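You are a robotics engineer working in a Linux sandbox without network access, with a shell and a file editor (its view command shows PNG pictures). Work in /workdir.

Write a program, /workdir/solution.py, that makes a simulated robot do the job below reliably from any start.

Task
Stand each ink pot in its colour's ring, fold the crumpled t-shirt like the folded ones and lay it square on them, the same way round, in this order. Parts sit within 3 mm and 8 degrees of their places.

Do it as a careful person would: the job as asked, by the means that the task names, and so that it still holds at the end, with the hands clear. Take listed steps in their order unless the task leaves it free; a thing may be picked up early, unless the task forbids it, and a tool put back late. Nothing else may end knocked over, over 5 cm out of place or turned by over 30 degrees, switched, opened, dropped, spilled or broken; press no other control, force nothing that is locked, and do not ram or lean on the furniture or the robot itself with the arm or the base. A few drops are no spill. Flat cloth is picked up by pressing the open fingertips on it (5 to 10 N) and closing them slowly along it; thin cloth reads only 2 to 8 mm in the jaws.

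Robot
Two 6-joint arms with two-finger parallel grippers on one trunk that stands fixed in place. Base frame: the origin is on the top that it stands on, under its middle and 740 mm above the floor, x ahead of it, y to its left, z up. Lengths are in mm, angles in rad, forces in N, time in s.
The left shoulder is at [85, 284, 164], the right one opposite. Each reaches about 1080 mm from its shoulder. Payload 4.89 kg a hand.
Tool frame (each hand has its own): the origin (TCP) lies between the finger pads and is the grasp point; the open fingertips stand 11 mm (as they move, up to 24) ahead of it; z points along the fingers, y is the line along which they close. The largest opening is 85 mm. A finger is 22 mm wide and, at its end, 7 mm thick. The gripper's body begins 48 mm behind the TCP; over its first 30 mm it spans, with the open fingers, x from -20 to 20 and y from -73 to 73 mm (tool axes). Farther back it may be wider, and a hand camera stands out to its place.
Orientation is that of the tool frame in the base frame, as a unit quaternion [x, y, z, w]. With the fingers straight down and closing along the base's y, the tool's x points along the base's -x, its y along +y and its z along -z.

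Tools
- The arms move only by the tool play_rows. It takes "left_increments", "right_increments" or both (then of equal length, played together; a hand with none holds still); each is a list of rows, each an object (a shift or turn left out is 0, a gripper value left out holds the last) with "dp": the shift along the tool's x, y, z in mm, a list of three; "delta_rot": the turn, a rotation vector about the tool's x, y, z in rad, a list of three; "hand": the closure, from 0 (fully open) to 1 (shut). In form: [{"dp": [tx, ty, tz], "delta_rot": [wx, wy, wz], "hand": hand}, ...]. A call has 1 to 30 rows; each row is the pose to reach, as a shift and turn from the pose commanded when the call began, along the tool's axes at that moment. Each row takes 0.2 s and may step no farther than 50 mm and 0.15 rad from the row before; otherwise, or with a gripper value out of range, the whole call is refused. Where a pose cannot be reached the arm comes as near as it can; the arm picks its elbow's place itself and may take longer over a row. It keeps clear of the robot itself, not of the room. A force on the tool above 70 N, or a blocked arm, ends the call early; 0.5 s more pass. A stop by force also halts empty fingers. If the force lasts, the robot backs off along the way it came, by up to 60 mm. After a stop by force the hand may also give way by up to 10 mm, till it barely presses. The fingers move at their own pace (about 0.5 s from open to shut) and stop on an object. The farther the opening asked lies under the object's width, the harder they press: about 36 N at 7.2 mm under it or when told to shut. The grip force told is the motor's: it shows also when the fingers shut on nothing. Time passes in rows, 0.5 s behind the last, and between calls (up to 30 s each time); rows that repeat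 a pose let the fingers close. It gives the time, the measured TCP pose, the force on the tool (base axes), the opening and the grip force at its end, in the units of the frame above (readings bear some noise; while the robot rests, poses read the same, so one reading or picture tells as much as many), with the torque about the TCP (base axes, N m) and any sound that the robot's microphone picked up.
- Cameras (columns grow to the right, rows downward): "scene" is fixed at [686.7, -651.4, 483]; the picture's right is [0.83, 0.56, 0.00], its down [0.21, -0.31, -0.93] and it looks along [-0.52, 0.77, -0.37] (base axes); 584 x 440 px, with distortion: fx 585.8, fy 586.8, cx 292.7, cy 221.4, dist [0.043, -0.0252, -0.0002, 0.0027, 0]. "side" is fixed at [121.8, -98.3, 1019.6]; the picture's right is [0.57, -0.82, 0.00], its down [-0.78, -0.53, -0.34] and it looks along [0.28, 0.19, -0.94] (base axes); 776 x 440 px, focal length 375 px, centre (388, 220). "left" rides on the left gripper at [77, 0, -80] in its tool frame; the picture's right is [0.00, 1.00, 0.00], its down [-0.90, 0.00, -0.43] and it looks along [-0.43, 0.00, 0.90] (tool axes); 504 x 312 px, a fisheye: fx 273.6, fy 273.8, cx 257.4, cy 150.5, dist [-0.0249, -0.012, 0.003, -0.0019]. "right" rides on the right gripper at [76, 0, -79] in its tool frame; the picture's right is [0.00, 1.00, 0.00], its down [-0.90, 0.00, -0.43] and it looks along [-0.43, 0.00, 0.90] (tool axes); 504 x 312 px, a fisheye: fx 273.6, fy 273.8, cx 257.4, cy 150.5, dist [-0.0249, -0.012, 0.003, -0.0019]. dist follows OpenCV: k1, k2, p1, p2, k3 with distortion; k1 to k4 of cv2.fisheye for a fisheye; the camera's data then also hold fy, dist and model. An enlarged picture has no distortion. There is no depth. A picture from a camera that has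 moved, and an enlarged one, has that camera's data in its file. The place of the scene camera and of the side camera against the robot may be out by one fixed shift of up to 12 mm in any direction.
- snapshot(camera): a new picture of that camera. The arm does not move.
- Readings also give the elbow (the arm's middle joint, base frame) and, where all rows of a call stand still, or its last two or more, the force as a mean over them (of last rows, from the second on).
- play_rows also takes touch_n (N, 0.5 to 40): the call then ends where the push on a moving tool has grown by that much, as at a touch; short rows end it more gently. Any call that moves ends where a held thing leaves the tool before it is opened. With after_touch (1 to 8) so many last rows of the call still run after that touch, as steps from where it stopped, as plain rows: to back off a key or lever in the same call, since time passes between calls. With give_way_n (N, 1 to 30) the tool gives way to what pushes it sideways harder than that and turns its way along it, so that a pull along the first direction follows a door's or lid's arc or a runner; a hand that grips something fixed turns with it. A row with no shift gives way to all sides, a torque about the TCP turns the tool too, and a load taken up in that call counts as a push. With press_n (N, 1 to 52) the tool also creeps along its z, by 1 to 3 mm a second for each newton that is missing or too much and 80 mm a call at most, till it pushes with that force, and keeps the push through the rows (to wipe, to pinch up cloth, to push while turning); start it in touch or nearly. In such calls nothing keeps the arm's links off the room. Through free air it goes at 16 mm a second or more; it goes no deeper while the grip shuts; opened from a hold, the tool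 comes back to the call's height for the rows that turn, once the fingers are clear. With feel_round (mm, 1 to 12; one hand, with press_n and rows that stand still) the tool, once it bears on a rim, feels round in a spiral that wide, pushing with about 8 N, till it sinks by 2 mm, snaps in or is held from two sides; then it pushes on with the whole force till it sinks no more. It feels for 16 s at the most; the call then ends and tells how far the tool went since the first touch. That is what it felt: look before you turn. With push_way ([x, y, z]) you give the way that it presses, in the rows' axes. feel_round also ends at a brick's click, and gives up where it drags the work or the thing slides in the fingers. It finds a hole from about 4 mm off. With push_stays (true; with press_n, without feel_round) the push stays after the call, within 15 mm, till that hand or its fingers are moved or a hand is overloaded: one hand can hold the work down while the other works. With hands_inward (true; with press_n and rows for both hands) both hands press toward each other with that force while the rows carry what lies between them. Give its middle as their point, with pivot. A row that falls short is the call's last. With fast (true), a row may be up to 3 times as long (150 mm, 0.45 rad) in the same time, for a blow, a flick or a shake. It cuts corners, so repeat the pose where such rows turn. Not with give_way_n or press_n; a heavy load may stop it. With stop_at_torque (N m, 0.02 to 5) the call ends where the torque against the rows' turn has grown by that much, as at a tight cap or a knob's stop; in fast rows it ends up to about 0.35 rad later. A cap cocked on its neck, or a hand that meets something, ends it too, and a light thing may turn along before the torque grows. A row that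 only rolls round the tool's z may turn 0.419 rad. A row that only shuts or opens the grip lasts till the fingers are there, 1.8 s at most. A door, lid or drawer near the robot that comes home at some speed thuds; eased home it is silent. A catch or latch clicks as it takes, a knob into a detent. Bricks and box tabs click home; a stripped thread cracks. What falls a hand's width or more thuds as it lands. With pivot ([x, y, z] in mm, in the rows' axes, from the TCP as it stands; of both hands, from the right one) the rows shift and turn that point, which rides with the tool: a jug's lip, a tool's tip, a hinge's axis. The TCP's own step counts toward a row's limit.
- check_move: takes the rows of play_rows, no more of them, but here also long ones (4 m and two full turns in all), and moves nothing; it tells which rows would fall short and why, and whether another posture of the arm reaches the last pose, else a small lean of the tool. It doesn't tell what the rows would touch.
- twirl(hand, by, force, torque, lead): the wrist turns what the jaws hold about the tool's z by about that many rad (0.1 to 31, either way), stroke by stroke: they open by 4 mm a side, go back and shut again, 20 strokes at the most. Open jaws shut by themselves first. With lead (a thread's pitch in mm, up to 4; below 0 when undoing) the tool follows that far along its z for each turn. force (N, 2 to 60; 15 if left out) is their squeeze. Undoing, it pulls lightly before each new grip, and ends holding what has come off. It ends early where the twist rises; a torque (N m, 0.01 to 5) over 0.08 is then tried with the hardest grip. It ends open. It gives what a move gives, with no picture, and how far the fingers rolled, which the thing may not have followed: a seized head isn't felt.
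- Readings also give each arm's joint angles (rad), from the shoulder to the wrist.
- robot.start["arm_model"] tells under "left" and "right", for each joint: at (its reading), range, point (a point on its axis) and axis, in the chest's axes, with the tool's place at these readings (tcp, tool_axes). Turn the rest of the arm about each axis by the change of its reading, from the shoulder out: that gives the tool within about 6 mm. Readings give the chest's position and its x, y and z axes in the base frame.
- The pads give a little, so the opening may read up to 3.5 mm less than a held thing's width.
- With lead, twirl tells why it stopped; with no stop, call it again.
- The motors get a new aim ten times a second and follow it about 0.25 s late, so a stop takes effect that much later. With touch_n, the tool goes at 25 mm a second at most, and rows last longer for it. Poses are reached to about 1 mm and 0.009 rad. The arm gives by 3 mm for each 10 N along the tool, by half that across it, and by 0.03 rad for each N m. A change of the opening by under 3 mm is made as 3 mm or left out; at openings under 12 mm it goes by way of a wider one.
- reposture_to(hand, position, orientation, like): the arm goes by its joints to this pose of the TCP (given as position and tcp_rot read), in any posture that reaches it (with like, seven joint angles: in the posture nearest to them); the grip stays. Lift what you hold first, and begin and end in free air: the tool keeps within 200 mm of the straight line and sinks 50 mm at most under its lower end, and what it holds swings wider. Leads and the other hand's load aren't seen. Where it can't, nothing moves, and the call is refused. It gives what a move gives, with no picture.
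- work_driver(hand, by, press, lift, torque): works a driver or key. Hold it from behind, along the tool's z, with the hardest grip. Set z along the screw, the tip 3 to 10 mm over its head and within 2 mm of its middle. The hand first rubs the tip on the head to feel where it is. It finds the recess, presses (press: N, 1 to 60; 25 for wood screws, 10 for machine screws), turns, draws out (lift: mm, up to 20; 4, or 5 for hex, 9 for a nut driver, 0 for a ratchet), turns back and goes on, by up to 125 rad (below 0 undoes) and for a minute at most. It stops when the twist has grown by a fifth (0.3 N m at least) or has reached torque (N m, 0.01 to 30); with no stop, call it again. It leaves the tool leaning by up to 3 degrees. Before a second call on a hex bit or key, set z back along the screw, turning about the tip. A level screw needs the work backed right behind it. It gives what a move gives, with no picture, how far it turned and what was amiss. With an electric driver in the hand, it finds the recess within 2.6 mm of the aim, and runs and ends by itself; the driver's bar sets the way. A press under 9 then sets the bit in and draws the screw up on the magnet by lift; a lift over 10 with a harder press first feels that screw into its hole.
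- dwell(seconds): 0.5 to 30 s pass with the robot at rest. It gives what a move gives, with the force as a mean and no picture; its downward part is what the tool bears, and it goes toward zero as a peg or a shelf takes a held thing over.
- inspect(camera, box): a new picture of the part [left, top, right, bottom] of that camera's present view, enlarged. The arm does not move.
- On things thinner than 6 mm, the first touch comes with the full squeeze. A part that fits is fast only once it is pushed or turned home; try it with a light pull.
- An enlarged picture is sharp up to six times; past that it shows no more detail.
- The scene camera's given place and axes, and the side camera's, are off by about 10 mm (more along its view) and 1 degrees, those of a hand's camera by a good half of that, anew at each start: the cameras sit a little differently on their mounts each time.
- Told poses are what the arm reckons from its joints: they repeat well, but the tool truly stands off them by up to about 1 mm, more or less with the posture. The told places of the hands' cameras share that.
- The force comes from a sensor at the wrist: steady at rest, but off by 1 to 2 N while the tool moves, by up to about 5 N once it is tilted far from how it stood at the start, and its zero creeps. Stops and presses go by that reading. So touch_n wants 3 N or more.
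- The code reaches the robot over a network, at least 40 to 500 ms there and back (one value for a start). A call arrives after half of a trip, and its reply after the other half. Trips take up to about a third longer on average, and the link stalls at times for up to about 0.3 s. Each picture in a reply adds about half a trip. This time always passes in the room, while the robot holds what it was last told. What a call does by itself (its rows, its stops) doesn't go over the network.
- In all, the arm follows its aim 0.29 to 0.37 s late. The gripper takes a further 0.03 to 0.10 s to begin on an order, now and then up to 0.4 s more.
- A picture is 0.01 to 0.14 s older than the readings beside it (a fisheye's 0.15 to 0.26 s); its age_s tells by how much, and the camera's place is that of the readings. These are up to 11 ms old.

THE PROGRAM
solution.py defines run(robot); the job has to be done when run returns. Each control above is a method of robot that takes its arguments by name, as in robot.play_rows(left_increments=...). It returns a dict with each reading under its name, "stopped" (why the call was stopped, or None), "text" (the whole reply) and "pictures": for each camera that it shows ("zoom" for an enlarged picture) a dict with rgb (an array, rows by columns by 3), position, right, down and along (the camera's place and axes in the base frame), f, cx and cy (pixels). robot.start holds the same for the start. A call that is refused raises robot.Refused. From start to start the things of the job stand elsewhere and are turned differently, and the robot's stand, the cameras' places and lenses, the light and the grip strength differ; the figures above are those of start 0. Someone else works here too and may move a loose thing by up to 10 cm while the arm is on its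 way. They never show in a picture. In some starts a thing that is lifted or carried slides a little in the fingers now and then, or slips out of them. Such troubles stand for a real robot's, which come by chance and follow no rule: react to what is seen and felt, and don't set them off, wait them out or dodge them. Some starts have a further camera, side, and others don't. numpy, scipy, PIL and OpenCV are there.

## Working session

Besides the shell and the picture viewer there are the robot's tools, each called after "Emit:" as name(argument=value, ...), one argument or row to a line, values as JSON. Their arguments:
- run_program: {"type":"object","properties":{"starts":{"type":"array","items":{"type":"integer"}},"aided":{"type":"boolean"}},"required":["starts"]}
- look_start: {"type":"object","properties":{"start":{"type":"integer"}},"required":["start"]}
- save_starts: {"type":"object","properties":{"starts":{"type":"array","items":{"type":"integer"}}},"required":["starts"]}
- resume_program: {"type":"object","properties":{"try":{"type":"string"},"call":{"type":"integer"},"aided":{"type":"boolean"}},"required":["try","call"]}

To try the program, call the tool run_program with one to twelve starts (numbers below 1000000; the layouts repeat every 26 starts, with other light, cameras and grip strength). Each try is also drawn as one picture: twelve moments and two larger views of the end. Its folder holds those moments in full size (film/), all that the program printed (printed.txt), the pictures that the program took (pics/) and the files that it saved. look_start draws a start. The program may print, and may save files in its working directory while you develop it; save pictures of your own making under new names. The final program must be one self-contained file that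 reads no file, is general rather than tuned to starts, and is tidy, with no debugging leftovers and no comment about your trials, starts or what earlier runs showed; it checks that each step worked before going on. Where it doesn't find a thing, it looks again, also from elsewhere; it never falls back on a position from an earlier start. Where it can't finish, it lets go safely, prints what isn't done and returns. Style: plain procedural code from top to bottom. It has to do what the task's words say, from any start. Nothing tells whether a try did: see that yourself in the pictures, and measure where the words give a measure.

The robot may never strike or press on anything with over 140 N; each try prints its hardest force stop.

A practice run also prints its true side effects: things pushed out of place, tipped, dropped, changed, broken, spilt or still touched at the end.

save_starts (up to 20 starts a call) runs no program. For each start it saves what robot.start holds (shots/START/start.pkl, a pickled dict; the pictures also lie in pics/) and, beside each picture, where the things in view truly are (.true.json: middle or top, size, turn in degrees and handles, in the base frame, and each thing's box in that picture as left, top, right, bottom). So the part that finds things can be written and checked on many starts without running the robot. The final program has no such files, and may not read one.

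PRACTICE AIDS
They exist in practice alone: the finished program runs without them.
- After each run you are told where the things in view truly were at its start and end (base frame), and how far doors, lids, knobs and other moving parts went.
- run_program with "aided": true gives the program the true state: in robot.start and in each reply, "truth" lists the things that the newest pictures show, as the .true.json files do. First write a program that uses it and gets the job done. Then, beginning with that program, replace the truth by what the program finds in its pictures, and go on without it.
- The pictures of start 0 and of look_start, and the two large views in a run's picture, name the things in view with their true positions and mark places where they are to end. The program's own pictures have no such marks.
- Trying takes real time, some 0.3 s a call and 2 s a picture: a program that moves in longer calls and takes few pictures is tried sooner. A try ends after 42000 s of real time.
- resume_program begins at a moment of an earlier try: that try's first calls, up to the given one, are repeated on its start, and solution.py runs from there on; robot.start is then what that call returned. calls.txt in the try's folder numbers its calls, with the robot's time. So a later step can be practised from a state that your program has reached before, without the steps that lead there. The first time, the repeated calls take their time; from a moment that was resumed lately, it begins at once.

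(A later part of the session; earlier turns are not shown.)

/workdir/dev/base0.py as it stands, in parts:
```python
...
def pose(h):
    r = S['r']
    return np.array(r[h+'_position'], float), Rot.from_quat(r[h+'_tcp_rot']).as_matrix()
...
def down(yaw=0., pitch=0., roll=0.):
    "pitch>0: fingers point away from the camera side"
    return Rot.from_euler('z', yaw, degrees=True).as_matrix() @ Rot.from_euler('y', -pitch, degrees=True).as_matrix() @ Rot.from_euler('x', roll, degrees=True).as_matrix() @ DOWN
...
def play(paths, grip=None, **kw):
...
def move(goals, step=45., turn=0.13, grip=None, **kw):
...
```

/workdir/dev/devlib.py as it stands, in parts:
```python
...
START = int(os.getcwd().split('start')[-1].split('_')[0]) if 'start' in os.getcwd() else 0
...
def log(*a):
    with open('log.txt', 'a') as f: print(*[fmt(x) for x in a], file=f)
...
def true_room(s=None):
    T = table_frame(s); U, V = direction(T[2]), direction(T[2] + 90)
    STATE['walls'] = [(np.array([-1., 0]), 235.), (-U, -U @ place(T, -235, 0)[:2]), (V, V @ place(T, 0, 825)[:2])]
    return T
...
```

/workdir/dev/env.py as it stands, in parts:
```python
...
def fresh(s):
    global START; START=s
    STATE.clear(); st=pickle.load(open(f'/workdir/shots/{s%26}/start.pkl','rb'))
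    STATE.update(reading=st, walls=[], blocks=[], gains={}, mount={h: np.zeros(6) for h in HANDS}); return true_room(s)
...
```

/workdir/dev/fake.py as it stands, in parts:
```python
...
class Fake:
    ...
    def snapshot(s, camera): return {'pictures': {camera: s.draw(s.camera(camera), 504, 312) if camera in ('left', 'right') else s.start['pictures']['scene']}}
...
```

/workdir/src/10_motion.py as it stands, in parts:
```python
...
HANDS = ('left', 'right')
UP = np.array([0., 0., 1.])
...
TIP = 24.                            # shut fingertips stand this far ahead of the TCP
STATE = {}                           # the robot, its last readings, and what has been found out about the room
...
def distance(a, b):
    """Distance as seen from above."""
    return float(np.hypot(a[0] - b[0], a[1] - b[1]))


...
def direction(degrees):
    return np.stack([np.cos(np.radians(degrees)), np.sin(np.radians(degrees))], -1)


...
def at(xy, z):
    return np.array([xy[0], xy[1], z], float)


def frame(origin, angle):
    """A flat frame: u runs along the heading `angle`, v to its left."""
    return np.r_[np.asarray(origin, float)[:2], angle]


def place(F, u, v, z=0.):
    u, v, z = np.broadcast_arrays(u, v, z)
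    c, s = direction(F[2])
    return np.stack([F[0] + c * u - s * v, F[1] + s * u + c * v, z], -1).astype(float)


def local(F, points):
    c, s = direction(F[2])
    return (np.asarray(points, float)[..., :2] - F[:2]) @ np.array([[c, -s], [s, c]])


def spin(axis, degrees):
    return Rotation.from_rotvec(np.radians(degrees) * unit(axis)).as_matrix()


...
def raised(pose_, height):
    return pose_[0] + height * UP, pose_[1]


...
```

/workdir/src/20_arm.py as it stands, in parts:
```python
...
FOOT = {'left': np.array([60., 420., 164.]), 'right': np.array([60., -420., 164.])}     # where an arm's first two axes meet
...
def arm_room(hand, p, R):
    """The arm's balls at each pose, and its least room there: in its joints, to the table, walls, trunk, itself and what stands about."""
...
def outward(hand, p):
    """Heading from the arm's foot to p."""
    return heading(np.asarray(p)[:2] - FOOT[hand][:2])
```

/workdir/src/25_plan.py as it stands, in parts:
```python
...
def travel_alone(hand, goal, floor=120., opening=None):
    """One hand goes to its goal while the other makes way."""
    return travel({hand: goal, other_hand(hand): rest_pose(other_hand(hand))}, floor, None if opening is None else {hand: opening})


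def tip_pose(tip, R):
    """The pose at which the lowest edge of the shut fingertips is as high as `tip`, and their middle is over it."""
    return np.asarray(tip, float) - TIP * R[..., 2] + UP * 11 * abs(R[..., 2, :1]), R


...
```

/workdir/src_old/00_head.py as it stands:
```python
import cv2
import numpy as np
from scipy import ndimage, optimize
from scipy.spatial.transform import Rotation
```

View /workdir/view/a.png

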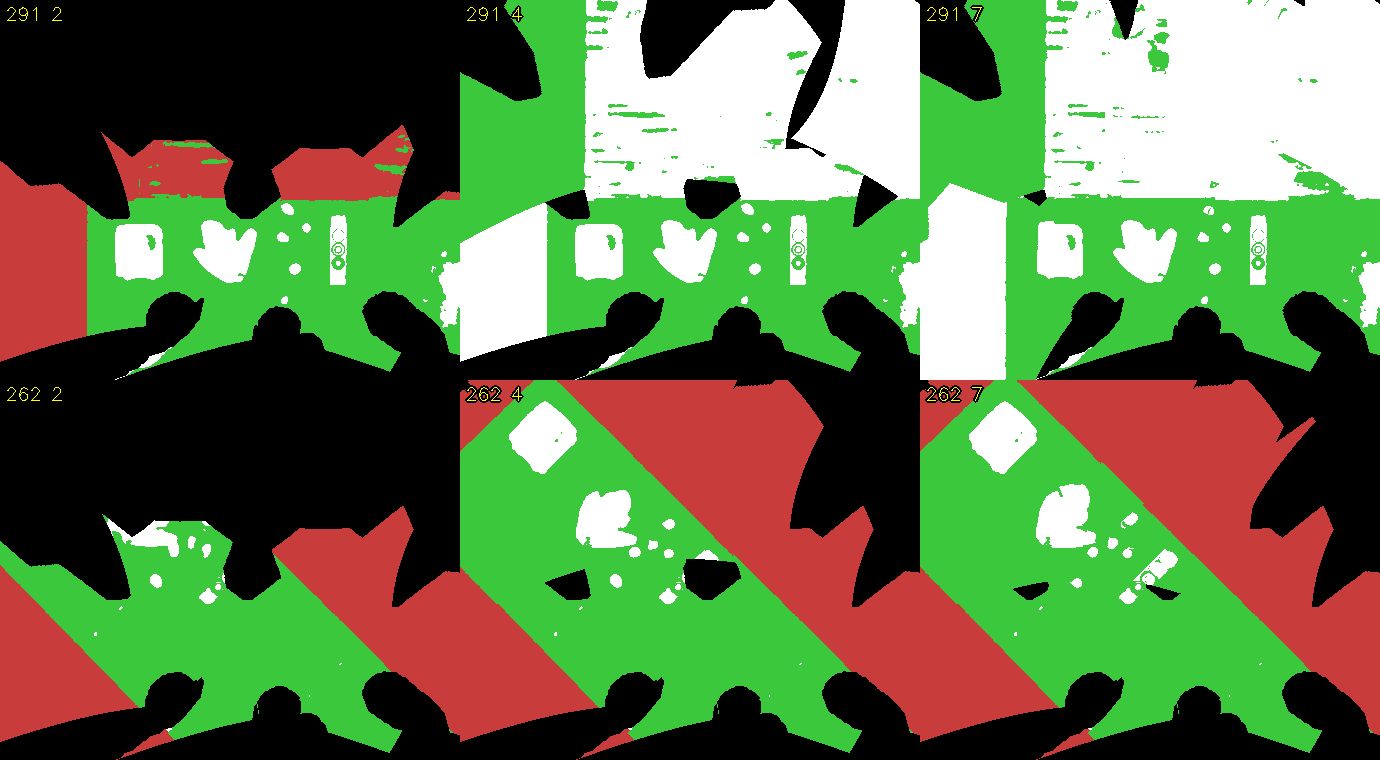

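```bash
cd /workdir; cat src/00_head.py src/10_motion.py src/20_arm.py; cat dev/build.sh dev/release.sh
```

```text
"""Stand each ink pot in its colour's ring, then fold the t-shirt and lay it on the pile.

Everything is found with the hands' cameras. The heap is lifted by its sleeves and swung down, laid flat on its face by its hem,
folded in from both sides and in half, and turned over onto the pile. Lengths are in mm, headings and tilts in degrees."""
import cv2
import numpy as np
from scipy import ndimage, optimize, spatial
from scipy.spatial.transform import Rotation


# ---------------------------------------------------------------- poses and motion

HANDS = ('left', 'right')
UP = np.array([0., 0., 1.])
OPENING = 85.                        # mm between the pads when fully open
TIP = 24.                            # shut fingertips stand this far ahead of the TCP
STATE = {}                           # the robot, its last readings, and what has been found out about the room


class GiveUp(Exception):
    """The job cannot go on."""


def unit(v):
    v = np.asarray(v, float)
    return v / max(np.linalg.norm(v), 1e-9)


def distance(a, b):
    """Distance as seen from above."""
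    return float(np.hypot(a[0] - b[0], a[1] - b[1]))


def heading(v):
    return np.degrees(np.arctan2(v[1], v[0]))


def direction(degrees):
    return np.stack([np.cos(np.radians(degrees)), np.sin(np.radians(degrees))], -1)


def wrap(degrees):
    return (degrees + 180) % 360 - 180


def at(xy, z):
    return np.array([xy[0], xy[1], z], float)


def frame(origin, angle):
    """A flat frame: u runs along the heading `angle`, v to its left."""
    return np.r_[np.asarray(origin, float)[:2], angle]


def place(F, u, v, z=0.):
    u, v, z = np.broadcast_arrays(u, v, z)
    c, s = direction(F[2])
    return np.stack([F[0] + c * u - s * v, F[1] + s * u + c * v, z], -1).astype(float)


def local(F, points):
    c, s = direction(F[2])
    return (np.asarray(points, float)[..., :2] - F[:2]) @ np.array([[c, -s], [s, c]])


def spin(axis, degrees):
    return Rotation.from_rotvec(np.radians(degrees) * unit(axis)).as_matrix()


def down(yaw, pitch=0., roll=0.):
    """Fingers down, the camera on the side opposite to `yaw`; pitch swings the fingers toward `yaw`, roll to its left."""
    return spin(UP, yaw) @ spin([0, 1, 0], -pitch) @ spin([1, 0, 0], roll) @ np.diag([-1., 1., -1.])


def angle_between(R1, R2):
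    return float(np.arccos(np.clip((np.trace(R1.T @ R2) - 1) / 2, -1, 1)))


def between(a, b, t):
    turn = Rotation.from_matrix(a[1].T @ b[1]).as_rotvec()
    return a[0] + t * (b[0] - a[0]), a[1] @ Rotation.from_rotvec(t * turn).as_matrix()


def raised(pose_, height):
    return pose_[0] + height * UP, pose_[1]


def pose(hand):
    reading = STATE['reading']
    return np.array(reading[hand + '_position'], float), Rotation.from_quat(reading[hand + '_tcp_rot']).as_matrix()


def width(hand):
    return STATE['reading'][hand + '_width']


def play(paths, openings=None, **options):
    """Play rows (hand -> poses), with the jaws going to `openings` (hand -> mm, or a list with one entry a row).
    Returns why the hands did not get to the last row, or None."""
    count, scale = len(next(iter(paths.values()))), 3 if options.get('fast') else 1
    for first in range(0, count, 29):
        parts = {hand: path[first:first + 29] for hand, path in paths.items()}
        # An arm that lags may have farther to go to the first row than a row allows.
        lags = any(np.linalg.norm(part[0][0] - pose(hand)[0]) > 49.5 * scale or angle_between(part[0][1], pose(hand)[1]) > 0.149 * scale
                   for hand, part in parts.items())
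        arguments = {}
        for hand, part in parts.items():
            p0, R0 = pose(hand)
            gaps = (openings or {}).get(hand)
            rows = []
            for (p, R), gap in [(between((p0, R0), part[0], 0.5), None)] * lags + list(zip(part, gaps[first:] if isinstance(gaps, list) else [gaps] * count)):
                rows.append({'dp': (R0.T @ (p - p0)).tolist(), 'delta_rot': Rotation.from_matrix(R0.T @ R).as_rotvec().tolist()})
                if gap is not None:
                    rows[-1]['hand'] = float(np.clip(1 - gap / OPENING, 0, 1))
            arguments[hand + '_increments'] = rows
        STATE['reading'] = STATE['robot'].play_rows(**arguments, **options)
        log_call(parts, 0, options)  # DEV
        if STATE['reading']['stopped']:
            return STATE['reading']['stopped']
        ends = [(pose(hand), part[-1]) for hand, part in parts.items()]
        if any(np.linalg.norm(a[0] - b[0]) > 16 or angle_between(a[1], b[1]) > 0.08 for a, b in ends):
            return 'the arm fell short'
    return None


def rows_through(routes, starts, step=48., turn=0.145):
    """Rows through waypoints (hand -> equally many poses), the hands in time with each other. step: mm a row, or one value a waypoint."""
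    paths, now = {hand: [] for hand in routes}, dict(starts)
    for k, length in enumerate(np.broadcast_to(step, len(next(iter(routes.values()))))):
        count = int(np.ceil(max(max(np.linalg.norm(route[k][0] - now[hand][0]) / length, angle_between(now[hand][1], route[k][1]) / turn, 1)
                                for hand, route in routes.items())))
        for hand, route in routes.items():
            paths[hand] += [between(now[hand], route[k], (i + 1) / count) for i in range(count)]
            now[hand] = route[k]
    return paths


def move(routes, step=48., openings=None, **options):
    starts = {hand: pose(hand) for hand in routes}
    return play(rows_through(routes, starts, step, 0.43 if options.get('fast') else 0.145), openings, **options)


def jaws(hands, opening):
    return move({hand: [pose(hand)] for hand in hands}, openings={hand: opening for hand in hands})


# ---------------------------------------------------------------- the arms' shape, and room for it

FOOT = {'left': np.array([60., 420., 164.]), 'right': np.array([60., -420., 164.])}     # where an arm's first two axes meet
UPPER_ARM, FOREARM, WRIST_SIDE, WRIST, TOOL = 425., 392., 133.5, 100., 242.
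# Balls (x, y, z, radius) that cover each link in its own axes, with the margin that the robot keeps from itself.
LINKS = [np.array(balls, float) for balls in (
    [(0, 0, -105, 82), (0, 0, 5, 77)],
    [(80, 0, 0, 75), (143, 0, 0, 84), *[(138, y, 0, 56) for y in range(95, 356, 65)], (166, 425, 0, 75), (70, 425, 0, 66)],
    [*[(7, y, 0, 52) for y in range(10, 336, 65)], (2, 392, 0, 60), (64, 392, 0, 42), (126, 392, 0, 52)],
    [(-48, 0, 0, 44), (0, -28, 0, 50), (0, 34, 0, 47)],
    [(0, 0, -160, 42), (0, 0, -110, 34), (0, 48, -59, 24), (0, -48, -59, 24), (83, 0, -102, 23), (-50, 0, -94, 28), (0, 0, -8, 30), (0, 0, 11, 26)])]
SHOULDER_BALLS, WRIST_BALLS, FINGER_BALLS = 2, 20, 29                                   # where these begin among an arm's balls
TRUNK_BALLS = np.array([(6, 0, 25, 52), (-5, 0, 75, 38), (10, 0, 118, 24), (-70, 0, 118, 32),
                        *[(24 - 0.215 * z, 0, z, 19) for z in range(150, 900, 40)]], float)
SILL_DEPTH, SILL_HEIGHT = 72., 222.  # the window sill that sticks out of the wall behind the arms


def arm_balls(hand, p, R):
    """Balls (x, y, z, radius) that cover the arm with its tool at each of these poses, and the room left in its joints (mm)."""
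    p, R = np.reshape(p, (-1, 3)), np.reshape(R, (-1, 3, 3))
    base = FOOT[hand] + 0 * p
    side = -1. if hand == 'left' else 1.
    wrist = p - TOOL * R[:, :, 2]
    x, y, _ = (wrist - base).T
    radius = np.hypot(x, y)
    swing = np.arctan2(y, x) - side * np.arcsin(WRIST_SIDE / np.maximum(radius, WRIST_SIDE + 1))
    out = np.c_[np.cos(swing), np.sin(swing), 0 * swing]
    across = side * np.cross(UP, out)
    link = side * np.cross(R[:, :, 2], across)
    bend = np.linalg.norm(link, axis=1)
    link /= np.maximum(bend, 1e-6)[:, None]
    forearm_end = wrist - WRIST_SIDE * across - WRIST * link
    h, v = ((forearm_end - base) * out).sum(1), (forearm_end - base)[:, 2]
    span = np.hypot(h, v)
    lift = np.arctan2(v, h) + np.arccos(np.clip((UPPER_ARM ** 2 + span ** 2 - FOREARM ** 2) / (2 * UPPER_ARM * span), -1, 1))
    upper = UPPER_ARM * (np.cos(lift)[:, None] * out + np.sin(lift)[:, None] * UP)
    roll = np.arctan2((R[:, :, 1] * link).sum(1), -(R[:, :, 0] * link).sum(1))
    room = np.min([3 * (UPPER_ARM + FOREARM - 2 - span), span - 150, radius - WRIST_SIDE - 40,
                   300 * (2.95 - abs(roll)), 300 * (bend - 0.3)], axis=0)
    elbow = base + upper
    frames = [(base, np.eye(3)), (base, np.dstack([across, upper / UPPER_ARM])), (elbow, np.dstack([across, (forearm_end - elbow) / FOREARM])),
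              (wrist, np.dstack([link, R[:, :, 2]])), (p, R)]
    centres = [origin[:, None] + balls[:, :axes.shape[-1]] @ np.swapaxes(axes, -1, -2) for (origin, axes), balls in zip(frames, LINKS)]
    return np.dstack([np.hstack(centres), np.tile(np.vstack(LINKS)[:, 3], (len(p), 1))]), room


def gap_between(a, b):
    """Least gap between two sets of balls, over any leading axes."""
    a, b = a.astype(np.float32), b.astype(np.float32)
    square = (a[..., :3] ** 2).sum(-1)[..., :, None] + (b[..., :3] ** 2).sum(-1)[..., None, :] - 2 * a[..., :3] @ np.swapaxes(b[..., :3], -1, -2)
    return (np.sqrt(np.maximum(square, 0)) - a[..., :, None, 3] - b[..., None, :, 3]).min((-1, -2))


def outside(points, F, half):
    """How far points lie outside the rectangle with these half sides, as seen from above."""
    return np.linalg.norm(np.maximum(abs(local(F, points)) - half, 0), axis=-1)


def arm_room(hand, p, R):
    """The arm's balls at each pose, and its least room there: in its joints, to the table, walls, trunk, itself and what stands about."""
    balls, room = arm_balls(hand, p, R)
    moving, links = balls[:, SHOULDER_BALLS:], balls[:, SHOULDER_BALLS:FINGER_BALLS]
    rooms = [room, (links[..., 2] - links[..., 3]).min(1) + 12, gap_between(balls[:, WRIST_BALLS:], balls[:, :9]), gap_between(moving, TRUNK_BALLS)]
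    for normal, limit in STATE['walls']:
        gap = limit - moving[..., :2] @ normal
        if normal[0] < -0.3:
            gap = np.minimum(gap - 25, np.hypot(np.maximum(gap - SILL_DEPTH, 0), np.maximum(abs(moving[..., 2] - SILL_HEIGHT) - 25, 0)))
        rooms.append((gap - moving[..., 3]).min(1) + 6)
    rooms += [(np.hypot(outside(links, F, half), np.maximum(links[..., 2] - top, 0)) - links[..., 3]).min(1) + 12 for F, half, top in STATE['blocks']]
    return balls, np.min(rooms, axis=0)


def room_along(paths):
    """Least room while the hands play these rows together; a hand without rows stands still."""
    arms = {hand: arm_room(hand, *zip(*paths.get(hand, [pose(hand)]))) for hand in HANDS}
    return float(min(gap_between(arms['left'][0], arms['right'][0]).min(), *(arms[hand][1].min() for hand in paths)))


def other_hand(hand):
    return 'right' if hand == 'left' else 'left'


def outward(hand, p):
    """Heading from the arm's foot to p."""
    return heading(np.asarray(p)[:2] - FOOT[hand][:2])
#!/bin/bash
# build.sh extra files...
cd /workdir; cat src/[0-9]*.py dev/devlib.py "$@" > solution.py; python3 -m py_compile solution.py && echo built; date
#!/bin/bash
# the clean, self-contained program
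cd /workdir; cat src/[0-9]*.py | grep -v '# DEV$' > solution.py; python3 -m py_compile solution.py && python3 -m pyflakes solution.py 2>/dev/null; grep -nE '\b(log|tag|dev_[a-z]+|true_[a-z]+|why_room|note_[a-z]+)\(' solution.py | grep -v 'np\.log('; wc -l solution.py; date
```

```bash
cd /workdir; cat dev/devlib.py; cat src/60_cloth.py; cat dev/b40.py | head -40
```

```text
import os, time, pickle, json, threading
START = int(os.getcwd().split('start')[-1].split('_')[0]) if 'start' in os.getcwd() else 0
T0 = time.time()
def fmt(x):
    if isinstance(x, dict): return {k: fmt(v) for k, v in x.items()}
    if isinstance(x, (list, tuple)): return [fmt(v) for v in x]
    return np.round(np.asarray(x, float), 1).tolist() if isinstance(x, (np.ndarray, np.floating, float)) else x
def log(*a):
    with open('log.txt', 'a') as f: print(*[fmt(x) for x in a], file=f)
def _bark():
    log('WATCHDOG'); os._exit(3)
_dog = threading.Timer(float(os.environ.get('DOG', 9000)), _bark); _dog.daemon = True; _dog.start()
def log_call(paths, first, options):
    r = STATE['reading']; STATE['ncall'] = STATE.get('ncall', 0) + 1
    err = {h: np.linalg.norm(pose(h)[0]-paths[h][:first+30][-1][0]) for h in paths}
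    log(f"  #{STATE['ncall']} t={r['time_s']} real={time.time()-T0:.0f} rows={len(next(iter(paths.values())))}", options or '',
        *[f"{h[0]}:{np.round(pose(h)[0]).astype(int).tolist()} e={err[h]:.0f} F={np.round(r[h+'_force'],1).tolist()} {r.get(h+'_torque') if options else ''} w={width(h)}" for h in paths], (r['stopped'] or '')[:80], r.get('sound') or '')
    if max(err.values()) > 10 and not options.get('press_n') and not options.get('touch_n'):
        log('  TEXT', r['text'][:200].replace('\n', ' | '), '...', r['text'][-400:].replace('\n', ' | '))
        pickle.dump((paths, {k: v for k, v in r.items() if k != 'pictures'}), open(f"short{STATE['ncall']}.pkl", 'wb'))
def note_truth(r):
    for t in r.get('truth') or []: STATE.setdefault('truth', {})[t['name']] = t
def note_picture(p, reply):
    STATE['ncall'] = STATE.get('ncall', 0) + 1; note_truth(reply)
    os.makedirs('my', exist_ok=True); STATE['nkeep'] = STATE.get('nkeep', 0) + 1
    n = f"my/{STATE['nkeep']:03d}_{STATE.get('tag', 'pic')}"
    cv2.imwrite(n + '.png', p['rgb'][:, :, ::-1])
    pickle.dump((p, {k: v for k, v in STATE['reading'].items() if k not in ('pictures', 'arm_model')}, dict(STATE.get('truth', {}))), open(n + '.pkl', 'wb'))
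    log('  pic', n, 'call', STATE['ncall'])
def tag(t): STATE['tag'] = t
def true_shirt(tag=''):
    t = STATE.get('truth', {}).get('crumpled cream t-shirt')
    if t: log(tag, 'TRUTH', {k: np.round(v).astype(int).tolist() if isinstance(v, list) else v for k, v in t.items() if k not in ('name', 'box', 'corners')})
def true_at(name):
    t = STATE.get('truth', {}).get(name)
    return None if t is None else np.array(t['centre'])
def dev_scene(t='mid', cam='scene'):
    r = STATE['robot'].snapshot(camera=cam); note_truth(r); STATE['ncall'] += 1
    os.makedirs('my', exist_ok=True); STATE['nkeep'] = STATE.get('nkeep', 0) + 1
    cv2.imwrite(f"my/{STATE['nkeep']:03d}_{t}.png", r['pictures'][cam]['rgb'][:, :, ::-1])
RACK_AT = {0:(377,-175,0),1:(285,-36,45),2:(532,211,45),3:(327,-325,0),5:(327,-225,0),9:(214,-107,45),11:(532,211,45),12:(567,246,45),14:(567,246,45),15:(532,211,45),16:(567,246,45),21:(532,211,45),22:(277,-175,0),23:(377,-275,0),24:(327,-225,0),25:(327,-225,0)}
def table_frame(s=None):
    x, y, a = RACK_AT.get((START if s is None else s) % 26, RACK_AT[0])
    return frame(place(frame((x, y), -a), -377, 175), -a)
def true_room(s=None):
    T = table_frame(s); U, V = direction(T[2]), direction(T[2] + 90)
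    STATE['walls'] = [(np.array([-1., 0]), 235.), (-U, -U @ place(T, -235, 0)[:2]), (V, V @ place(T, 0, 825)[:2])]
    return T
def variant():
    for f in ([] if 'V' in os.environ else sorted(os.listdir('/workdir/queue'))):
        try: os.rename('/workdir/queue/' + f, 'variant_' + f)
        except OSError: continue
        log('VARIANT', f, time.strftime('%H:%M:%S')); return f
    return os.environ.get('V', 'A')
def dev_pot(p):
    P = [np.array(t['centre']) for n, t in STATE.get('truth', {}).items() if n.endswith(' ink pot')]
    return None if p is None or not P else min((q[:2] - p for q in P), key=np.linalg.norm)
def dev_outline(p, patch, z):
    if patch is None: return
    im = p['rgb'][:, :, ::-1].copy(); im[p['clear'] == 0] //= 2
    for x, y in project(p, np.c_[patch['outline'], np.full(len(patch['outline']), z)])[::2]: cv2.circle(im, (int(round(x)), int(round(y))), 0, (255, 0, 255))
    cv2.imwrite(f"my/{STATE['nkeep']:03d}_{STATE.get('tag')}_o.jpg", im)
def dev_keep(**kw):
    K = STATE.setdefault('kept', {}); K.update(kw)
    pickle.dump((dict(K), {k: v for k, v in STATE.items() if k in ('walls', 'blocks', 'edges', 'mount', 'rack', 'ncall', 'nkeep')}), open(f"keep{STATE['ncall']}.pkl", 'wb')); log('KEPT at call', STATE['ncall'])
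def why_room(paths):
    B = {}
    for h in HANDS:
        p, R = zip(*paths.get(h, [pose(h)])); balls, room = arm_balls(h, p, R); B[h] = balls; m = balls[:, 2:]; k = balls[:, 2:FINGER_BALLS]
        parts = dict(joint=room, table=(k[..., 2] - k[..., 3]).min(1) + 12, self=gap_between(balls[:, WRIST_BALLS:], balls[:, :9]), trunk=gap_between(m, TRUNK_BALLS))
        parts.update({f'wall{j}': ((lambda g: g if n[0] > -.3 else np.minimum(g - 25, np.hypot(np.maximum(g - 72, 0), np.maximum(abs(m[..., 2] - 222) - 25, 0))))(l - m[..., :2] @ n) - m[..., 3]).min(1) + 6 for j, (n, l) in enumerate(STATE['walls'])})
        parts.update({f'block{j}': (np.hypot(outside(k, F, half), np.maximum(k[..., 2] - top, 0)) - k[..., 3]).min(1) + 12 for j, (F, half, top) in enumerate(STATE['blocks'])})
        low = {k: (int(v.min()), int(v.argmin()), p[v.argmin()].round().tolist()) for k, v in parts.items() if v.min() < 20}
        low and log('      why', h, len(p), low)
    g = gap_between(B['left'], B['right']); g.min() < 20 and log('      why arms', g.min(), int(g.argmin()))
DEVOPT = dict(skip=set(), offsets={})
def dev_skip(what): return what in DEVOPT['skip']
def dev_offset(k): return np.array(DEVOPT['offsets'].pop(k, (0., 0.)))
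def dev_end(pile):
    if not DEVOPT.get('end'): return
    best = None
    for yaw in pile[2] + np.array([-90, 90, -60, -120, 180]):
        R = down(yaw, 38); p = at(pile, 55) - 270 * (R @ [-0.43, 0, 0.9]) - R @ [77., 0, -80]
        if room_alone('left', p, R)[0] > 20:
            try: travel_alone('left', (p, R), opening=OPENING)
            except GiveUp: return
            tag('endside'); take('left', [110, 50, 400, 260]); return
def dev_topple(hands, colours, pots, heap):
    done = []
    for k in DEVOPT.get('topple', ()):
        if pots[k] is None: continue
        STATE['blocks'] = [(STATE['rack'], RACK_HALF, RACK_TOP)] + [(frame(p, 0), 12., 54.) for n, p in pots.items() if n != k and p is not None]
        grip = pick_pot(k, hands, colours, pots, heap)
        if grip:
            pitch = np.degrees(np.arcsin(pose(grip[0])[1][2, 0]))
            pots[k] = put_pot_down(grip[0], neighbours_of(k, pots, heap), pitch - 55 if pitch > -5 else pitch + 55); leave_pot(grip[0]); done.append(k)
    pots.update(dict.fromkeys(done)); done and log('TOPPLED', done)


# ---------------------------------------------------------------- seeing cloth

PIXEL = 1.5                          # mm, in the views from above that outlines are taken from
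LENGTH, BODY, CUFF = 430., 157., 110.    # the shirt's length and half width, and how far below the collar the cuffs begin


def cloth_patch(pictures, middle, z, keep_off=()):
    """The patch of cloth about `middle`, put together from these pictures: its points, its outline (anticlockwise),
    how vivid it is at each point, and the share of the outline that was in plain view. None if there is no cloth."""
    offsets = np.arange(-340, 340, PIXEL)
    grid = place(frame(middle, 0), offsets[:, None], offsets[None])[..., :2]
    free = np.all([on_table(grid) > -5] + [outside(grid, F, half) > 6 for F, half in keep_off], axis=0)
    cloth, known, vivid = np.zeros(free.shape, bool), np.zeros(free.shape, bool), np.zeros(free.shape)
    for picture in pictures:
        rgb, seen = plan_view(picture, frame(middle, 0), offsets, offsets, z)
        new = ndimage.binary_erosion(seen, iterations=3) & ~known
        cloth[new] = cloth_mask(rgb, seen & free, PIXEL)[new]
        vivid[new] = np.linalg.norm(tints(rgb)[0] - [0.04, -0.07], axis=2)[new]
        known |= new
    labels, count = ndimage.label(ndimage.binary_fill_holes(cloth))
    if not count:
        return None
    mask = labels == 1 + np.argmax(ndimage.sum(np.exp(-(offsets[:, None] ** 2 + offsets ** 2) / 150 ** 2), labels, range(1, count + 1)))
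    j, i = max(cv2.findContours(mask.astype(np.uint8), cv2.RETR_EXTERNAL, cv2.CHAIN_APPROX_NONE)[0], key=len)[:, 0].T
    outline = grid[i, j]
    turning = cv2.contourArea(outline.astype(np.float32), True)
    return {'points': grid[mask], 'outline': outline[::1 if turning > 0 else -1], 'vivid': vivid[mask],
            'plain': ndimage.binary_erosion(known, iterations=3)[i, j].mean(), 'area': mask.sum() * PIXEL ** 2}


def find_sleeves(outline):
    """The sleeves are the lobes at both ends of the longest stretch of outline without a notch, which is the shoulder line.
    Returns a pinch (x, y, closing) on the left and on the right one, as seen from the shoulders; or None."""
    hull = np.sort(cv2.convexHull(outline.astype(np.float32), returnPoints=False)[:, 0])
    notches = []
    for a, b in zip(hull, np.r_[hull[1:], hull[0] + len(outline)]):
        stretch = outline[np.arange(a, b + 1) % len(outline)]
        depths = local(frame(stretch[0], heading(stretch[-1] - stretch[0])), stretch)[:, 1]
        if depths.max() > 20:
            notches.append((a, b))
    if len(notches) < 2:
        return None
    before, after = max(zip(notches, notches[1:] + notches[:1]), key=lambda pair: (pair[1][0] - pair[0][1]) % len(outline))
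    shoulders = np.roll(outline, -before[1], 0)[:(after[0] - before[1]) % len(outline) + 1]
    pinches = []
    for line, inward in ((shoulders, 90), (shoulders[::-1], -90)):
        # The pinch goes across the sleeve's upper edge, a little short of the corner of the cuff.
        near = line[:np.argmax(np.linalg.norm(line - line[0], axis=1) > 90) + 1]
        corner = np.argmax(near @ direction(heading(near[-1] - near[len(near) // 2]) - 1.45 * inward))
        upper = line[corner:][np.linalg.norm(line[corner:] - line[corner], axis=1) < 42]
        across = heading(upper[-1] - upper[0]) + inward
        pinches.append(np.r_[upper.mean(0) + 15 * direction(across), across])
    return pinches


def find_pile(patch):
    """The pile's frame, with u toward the collar, and its half sides."""
    middle, sides, angle = cv2.minAreaRect(patch['outline'].astype(np.float32))
    F, half = frame(middle, angle + 90 * (sides[1] > sides[0])), np.array([max(sides), min(sides)]) / 2
    q = local(F, patch['points'])
    # The neck is scooped out of the collar end, and the print lies toward the other.
    scoops = [(side * q[abs(abs(q[:, 1]) - 55) < 15, 0]).max() - (side * q[abs(q[:, 1]) < 15, 0]).max() for side in (1, -1)]
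    printed = (patch['vivid'] > 0.35) & (abs(q) < half - 20).all(1)
    votes = (scoops[0] - scoops[1]) / 8 - (q[printed, 0].mean() / 25 if printed.sum() > 100 else 0)
    log('pile', F, 2 * half, 'scoops', scoops, 'votes x10', 10 * votes)  # DEV
    return frame(F, F[2] + 180 * (votes < 0)), half


def print_area(patch):
    """How much of the print on the shirt's front shows, in square mm."""
    return (patch['vivid'] > 0.35).sum() * PIXEL ** 2


def look_at_cloth(middle, axis, radius, z=4., keep_off=None, hands=HANDS):
    """Look down on the cloth within `radius` of a place, from further sides while part of its outline is hidden. Returns its patch."""
    height, lead = max(2.15 * radius, 380), 8
    views = [(*viewpoint(hand, middle, axis + turn, height, lead), hand) for hand in hands for turn in (0, 90, 180, 270)]
    views = [(cost + 12 * (hand != 'left') + abs(wrap(heading(-view[1][:, 0]) - outward(hand, middle))) / 15, view, hand) for cost, view, hand in views]
    pictures, patch = [], None
    for cost, view, hand in sorted(views, key=lambda option: option[0])[:3]:
        if cost > 130 or patch is not None and patch['plain'] > 0.97:
            break
        travel_alone(hand, view, opening=OPENING)
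        lens = STATE['robot'].start['pictures'][hand]
        box = box_about(hand, (lens['cx'], lens['cy'] - lens['f'] * np.radians(lead)), 1.1 * lens['f'] * np.arctan(radius / height))
        pictures.append(take(hand, None if pictures else box))
        patch = cloth_patch(pictures, middle, z, [block[:2] for block in STATE['blocks']] if keep_off is None else keep_off)
        log('look', hand, cost, patch and (patch['area'] / 100, 100 * patch['plain'])); true_shirt(); dev_outline(pictures[0], patch, z)  # DEV
    if patch is None:
        raise GiveUp('the cloth is not to be seen')
    return dict(patch, picture=pictures[0])


def match_camera(hand, heap):
    """Find how a camera that saw too little of the rack sits on its mount: it has to see the heap's outline where the other one does."""
    tag('match')  # DEV
    anchor, patch = [look_at_cloth(heap, outward(h, heap), 210, 8., hands=[h]) for h in (other_hand(hand), hand)]
    nearest = spatial.cKDTree(anchor['outline']).query
    pixels = project(patch['picture'], np.c_[patch['outline'], np.full(len(patch['outline']), 8.)][::5])

    def misses(mount):
        return np.r_[0.15 * nearest(on_plane(mounted(patch['picture'], mount), pixels, 8.)[:, :2])[0], 0.4 * mount / MOUNT_PLAY]

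    fit = optimize.least_squares(misses, np.zeros(6), loss='soft_l1', f_scale=0.4, diff_step=0.05, x_scale=MOUNT_PLAY)
    log('match', fit.x[:3], 10 * fit.x[3:], 'median miss x10', 10 * np.median(fit.fun[:-6]) / 0.15)  # DEV
    if (abs(fit.x) < 3 * MOUNT_PLAY).all():
        STATE['mount'][hand] = fit.x


def extent(q, axis, at_, band=3.):
    """The least and greatest coordinate along `axis` of the points whose other coordinate is near `at_`."""
    off = abs(q[:, 1 - axis] - at_)
    near = q[off <= max(band, off.min()), axis]
    return np.array([near.min(), near.max()])


def edge_at(q, axis, end, stations):
    """Where the low (0) or high (1) edge along `axis` lies, over these stations of the other coordinate."""
    return float(np.median([extent(q, axis, station)[end] for station in stations]))


def hem_corners(patch, F):
    """The left and the right corner of the hem, which lies toward low u."""
    q = local(F, patch['outline'])
    corners = [q[np.argmax(side * q[:, 1] - 1.2 * q[:, 0])] for side in (1, -1)]
    q = local(F, patch['points'])
    # A corner may be rounded or tucked in: go by the edges that meet in it.
    return [place(F, edge_at(q, 0, 0, v - side * np.arange(8, 26, 4)), edge_at(q, 1, (side + 1) // 2, u + np.arange(8, 26, 4)))[:2]
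            for side, (u, v) in zip((1, -1), corners)]


def collar_tips(q):
    """The two points, left and right of the neck, at which the shirt reaches farthest along u."""
    halves = [q[side * q[:, 1] >= min(10, (side * q[:, 1]).max())] for side in (1, -1)]
    return np.array([half[half[:, 0] > half[:, 0].max() - 5].mean(0) + [2, 0] for half in halves])


def shirt_frame(patch, F):
    """The frame of a shirt that lies at full length, roughly as F: u toward the collar, the origin between its tips.
    Also returns the u of the hem."""
    for _ in range(2):
        q = local(F, patch['points'])
        hem, tips = edge_at(q, 0, 0, np.arange(-60, 61, 20)), collar_tips(q)
        collar = tips.mean(0)
        stations = hem + np.arange(40, 221, 20)
        edges = np.array([extent(q, 1, u) for u in stations])
        lopsided = 1.4 * BODY < np.median(np.diff(edges)) < 1.85 * BODY             # only the left side is folded in: go by the right
        middles = edges[:, 0] + BODY + 3 if lopsided else edges.mean(1)
        trust = 0.1 + 2 * (80 < tips[0, 1] - tips[1, 1] < 150)
        slope, offset = np.polyfit(np.r_[stations, collar[0]], np.r_[middles, collar[1]], 1, w=[1] * len(stations) + [trust])
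        F = frame(place(F, collar[0], offset + slope * collar[0]), F[2] + np.degrees(np.arctan(slope)))
    log('frame', F, 'hem', hem - collar[0], 'tips', tips, 'edges', [extent(q, 1, u) for u in collar[0] - np.array([40, 100, 200, 300, 390])])  # DEV
    return F, hem - collar[0]


def side_holds(patch, F, side, line):
    """Where to take what lies beyond `line` on one side of the shirt, as u and the edge's distance from the middle: toward the hem and
    toward the cuff, or in one place if it is too short for both hands."""
    q = local(F, patch['points']) * [1, side]
    flap = q[q[:, 1] > min(line + 16, q[:, 1].max() - 10)]
    stations = [flap[:, 0].min() + 20, min(flap[:, 0].max() - 15, -CUFF)]
    holds = [(u, extent(q, 1, u, 7)[1]) for u in stations]
    if stations[1] - stations[0] > 170 and min(edge for _, edge in holds) > line + 12:
        return holds
    return [(flap[flap[:, 1] > flap[:, 1].max() - 8, 0].mean(), flap[:, 1].max() - 2)]


def has_moved(hand, patch, spot):
    """Whether the cloth about this spot now lies otherwise than its patch says, as the hand's camera sees it from close by."""
    offsets = np.arange(-90, 90, PIXEL)
    rgb, seen = plan_view(take(hand), frame(spot, 0), offsets, offsets, 5.)
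    cells = np.round((patch['points'] - spot[:2] + 90) / PIXEL).astype(int)
    was = np.zeros(seen.shape, bool)
    was[tuple(cells[((cells >= 0) & (cells < len(offsets))).all(1)].T)] = True
    grid = place(frame(spot, 0), offsets[:, None], offsets[None])
    seen &= np.all([on_table(grid) > 0] + [outside(grid, F, half) > top for F, half, top in STATE['blocks']], axis=0)
    near = ndimage.binary_erosion(seen, iterations=4) & (np.hypot(offsets[:, None], offsets) < 60)
    differs = opened(near & (cloth_mask(rgb, seen, PIXEL) != closed(was, 1)), 9 / PIXEL)
    log('   moved?', differs.sum() * PIXEL ** 2, 'of', near.sum() * PIXEL ** 2)  # DEV
    return differs.sum() > 0.2 * near.sum()
DEVOPT['end'] = True
VAR = {185: 'film', 187: 'film', 211: 'stiff', 206: 'stiff', 207: 'stiff', 237: 'slow', 213: 'slow', 232: 'slow', 239: 'both', 258: 'both', 182: 'stiff', 186: 'stiff'}.get(START, 'both')
def dev_hang(name, hands=True):
    r = STATE['robot']; cam = r.start['pictures']['scene']; tag(name)
    mid = (pose('left')[0] + pose('right')[0]) / 2; mid[2] = (mid[2] + 40) / 2
    c = project(dict(cam, position=np.array(cam['position']), model=None), mid); h = cam['f'] * 190 / np.linalg.norm(mid - cam['position']); H, W = cam['rgb'].shape[:2]
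    box = [int(v) for v in np.clip([c[0] - h, c[1] - h, c[0] + h, c[1] + h], 0, [W, H, W, H])]
    if box[2] - box[0] > 30 and box[3] - box[1] > 30:
        z = r.inspect(camera='scene', box=box); STATE['ncall'] += 1; STATE['nkeep'] += 1
        cv2.imwrite(f"my/{STATE['nkeep']:03d}_{name}_scene.png", z['pictures']['zoom']['rgb'][:, :, ::-1])
    for hand in HANDS if hands else (): take(hand, [130, 60, 380, 312])
def lay_on_pile(patch, F, pile, half):
    tag('packet'); log('VARIANT', VAR)
    for _ in range(4):
        q = local(F, patch['points'])
        middle = extent(q, 1, q[:, 0].min() + 40, 20).mean()
        creases = [place(F, edge_at(q, 0, 0, middle + side * np.arange(HOLD - 25, HOLD + 6, 5)), middle + side * HOLD) for side in (1, -1)]
        dev_keep(F=F, patch=patch, creases=creases)
        tracks = packet_tracks(frame_between(*creases), pile, half, PILE_TOP)
        high = np.max(tracks, 1)[0, 2]
        if VAR in ('slow', 'both'):
            for track in tracks:
                for w in track: w[2] += 25 * (w[2] > high - 1)
            high += 25
        STATE['stiff'] = 2 * (VAR in ('stiff', 'both'))
        trial = plan_grips(tracks)[1]
        if trial is None or room_of(trial) < 10: STATE['stiff'] = 0; log('NOT STIFF')
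        plan = pinch(tracks, patch, 48, 6)
        if plan is not None:
            top = [n for n, w in enumerate(tracks[0]) if w[2] > high - 1]; lowering = top[-1] + 1
            step = 16 if VAR in ('slow', 'both') else 30
            if VAR == 'film':
                marks = [1, top[0] + 1, top[len(top) // 2] + 1, lowering - 2]
                for a, b in zip(marks, marks[1:]): follow(plan, slice(a, b), step); dev_hang(f'carry{b}')
                ok = follow(plan, slice(marks[-1], lowering), step)
            else:
                ok = follow(plan, slice(1, top[0] + 1), 30) and follow(plan, slice(top[0] + 1, lowering), step) if step < 30 else follow(plan, slice(1, lowering), 30)
            if ok:
                STATE['reading'] = STATE['robot'].dwell(seconds=1.5); STATE['ncall'] += 1
                dev_hang('hang')
```

```bash
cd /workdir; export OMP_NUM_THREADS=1
cat > /tmp/r1.py <<'E'
import os; os.environ['QUIET']='1'
exec(open('/workdir/dev/env.py').read())
for s in (0,9,1,2,12):
    T=fresh(s); pile=frame(place(T,362,615),T[2]+181); STATE['blocks']=[(pile,np.array([114.,94]),42.)]
    print(s,'pile',pile,'dist',distance(pile,FOOT['left']),distance(pile,FOOT['right']),'bearing in t',outward('left',pile)-T[2],'feet in t',local(T,FOOT['left']),local(T,FOOT['right']),'trunk',local(T,[0,0]))
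    if s<2: continue
    for off in (40,20,0,-20,-40,-60):
        tip=place(T,362,615+off,42); best=[]
        for spinz in (0,180,90,-90):
            opts=[(yaw,pitch) for yaw in outward('left',pile)+np.arange(-40,41,5) for pitch in range(0,86,5)]
            R=np.array([down(y,p)@spin(UP,spinz) for y,p in opts]); p=tip-TIP*R[:,:,2]+8*UP
            room=arm_room('left',p,R)[1]; ok=np.nonzero(room>8)[0]
            if len(ok): k=min(ok,key=lambda k:opts[k][1]-room[k]/100); best.append((spinz,int(opts[k][0]-T[2]),opts[k][1],int(room[k])))
        print('   off',off,best)
E
python3 /tmp/r1.py
```

```text
0 pile [362. 615. 181.] dist 359.48435292791254 1078.160006678044 bearing in t 32.850143275652606 feet in t [ 60. 420.] [  60. -420.] trunk [0. 0.]
9 pile [762.  462.2 136. ] dist 703.2762601111166 1127.4434393407794 bearing in t 48.441802853465624 feet in t [-104.5   88.8] [ 489.4 -505.2] trunk [ 150.  -250.7]
   off 40 [(0, 8, 0, 63), (180, 8, 0, 63), (90, 8, 0, 63), (-90, 8, 0, 63)]
   off 20 [(0, 8, 0, 63), (180, 8, 0, 63), (90, 8, 0, 63), (-90, 8, 0, 63)]
   off 0 [(0, 8, 0, 62), (180, 8, 0, 62), (90, 8, 0, 62), (-90, 8, 0, 62)]
   off -20 [(0, 8, 0, 61), (180, 8, 0, 61), (90, 8, 0, 61), (-90, 8, 0, 61)]
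   off -40 [(0, 8, 0, 61), (180, 8, 0, 61), (90, 8, 0, 61), (-90, 8, 0, 61)]
   off -60 [(0, 8, 0, 60), (180, 8, 0, 60), (90, 8, 0, 60), (-90, 8, 0, 60)]
1 pile [833.  533.2 136. ] dist 781.2553842776974 1227.2616617248254 bearing in t 53.33275248093665 feet in t [-104.5  -11.7] [ 489.4 -605.6] trunk [ 150.  -351.1]
2 pile [1080.   780.2  136. ] dist 1081.7462550499617 1575.1019558083547 bearing in t 64.45093422105197 feet in t [-104.5 -361. ] [ 489.4 -954.9] trunk [ 150.  -700.4]
   off 40 []
   off 20 [(0, 64, 60, 9)]
   off 0 [(0, 64, 50, 35), (180, 49, 50, 21), (90, 49, 50, 12), (-90, 49, 50, 12)]
   off -20 [(0, 64, 40, 26), (180, 54, 40, 22), (90, 64, 40, 26), (-90, 64, 40, 26)]
   off -40 [(0, 59, 35, 37), (180, 49, 35, 27), (90, 59, 35, 37), (-90, 59, 35, 37)]
   off -60 [(0, 59, 30, 42), (180, 49, 30, 33), (90, 59, 30, 42), (-90, 59, 30, 42)]
12 pile [1115.   815.2  136. ] dist 1126.6059516591633 1624.4421138318644 bearing in t 65.53666674454331 feet in t [-104.5 -410.5] [  489.4 -1004.4] trunk [ 150.  -749.9]
   off 40 []
   off 20 []
   off 0 []
   off -20 []
   off -40 [(0, 60, 50, 9), (180, 50, 55, 15), (90, 60, 50, 9), (-90, 60, 50, 9)]
   off -60 [(0, 60, 45, 36), (180, 50, 45, 25), (90, 60, 45, 36), (-90, 60, 45, 36)]
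```

```bash
cd /workdir; export OMP_NUM_THREADS=1; cat > dev/x44.py <<'E'
def truth_pile(tagname):
    r = STATE['robot'].snapshot(camera='left'); STATE['ncall'] = STATE.get('ncall', 0) + 1
    log(tagname, [(local(TT, t['centre']), t['centre'][2], t['yaw'] - TT[2], t.get('tilt')) for t in r.get('truth') or [] if t['name'].startswith('folded')])
    os.makedirs('my', exist_ok=True); cv2.imwrite(f'my/{tagname}.png', r['pictures']['left']['rgb'][:, :, ::-1])
def run(robot):
    global TT
    STATE.update({'robot': robot, 'reading': robot.start, 'walls': [], 'blocks': [], 'edges': [], 'mount': {hand: np.zeros(6) for hand in HANDS}, 'gains': {}})
    TT = T = true_room(); pile = frame(place(T, 362, 615), T[2] + 181); STATE['blocks'] = [(pile, np.array([114., 94]), 42.)]
    mode = {1: ('press', 0, 0, 6), 27: ('press', 0, 0, 15), 2: ('press', -30, 45, 8), 53: ('push', 0, 0, 0)}[START]
    if mode[0] == 'press':
        _, off, pitch, force = mode
        R = down(T[2] + 64, pitch); p = tip_pose(place(T, 362, 615 + off, 42), R)[0]
        travel_alone('left', (p + 50 * UP, R), opening=0); truth_pile('before')
        move({'left': [(p - 12 * UP, R)]}, 14, touch_n=force); p = pose('left')[0]
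        play({'left': [(p, R)] * 3})
        for n in range(1, 5):
            move({'left': [(p - at(25 * n * direction(T[2] + 90), 0), R)]}, 8); truth_pile(f'drag{n}')
        move({'left': [raised(pose('left'), 80)]}); truth_pile('after')
    else:
        R = down(T[2] + 90, 50); p = tip_pose(place(T, 358, 495, 12), R)[0]
        travel_alone('left', (p + 70 * UP, R), opening=80); truth_pile('before')
        move({'left': [(p, R)]}, 14, touch_n=5)
        for n in range(1, 5):
            why = move({'left': [(p + at(20 * n * direction(T[2] + 90), 0), R)]}, 8, touch_n=30); truth_pile(f'push{n}')
            if why: break
        move({'left': [(p, R), (p + 80 * UP, R)]}); truth_pile('after')
E
dev/build.sh dev/x44.py
```

```text
built
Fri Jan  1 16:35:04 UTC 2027
```

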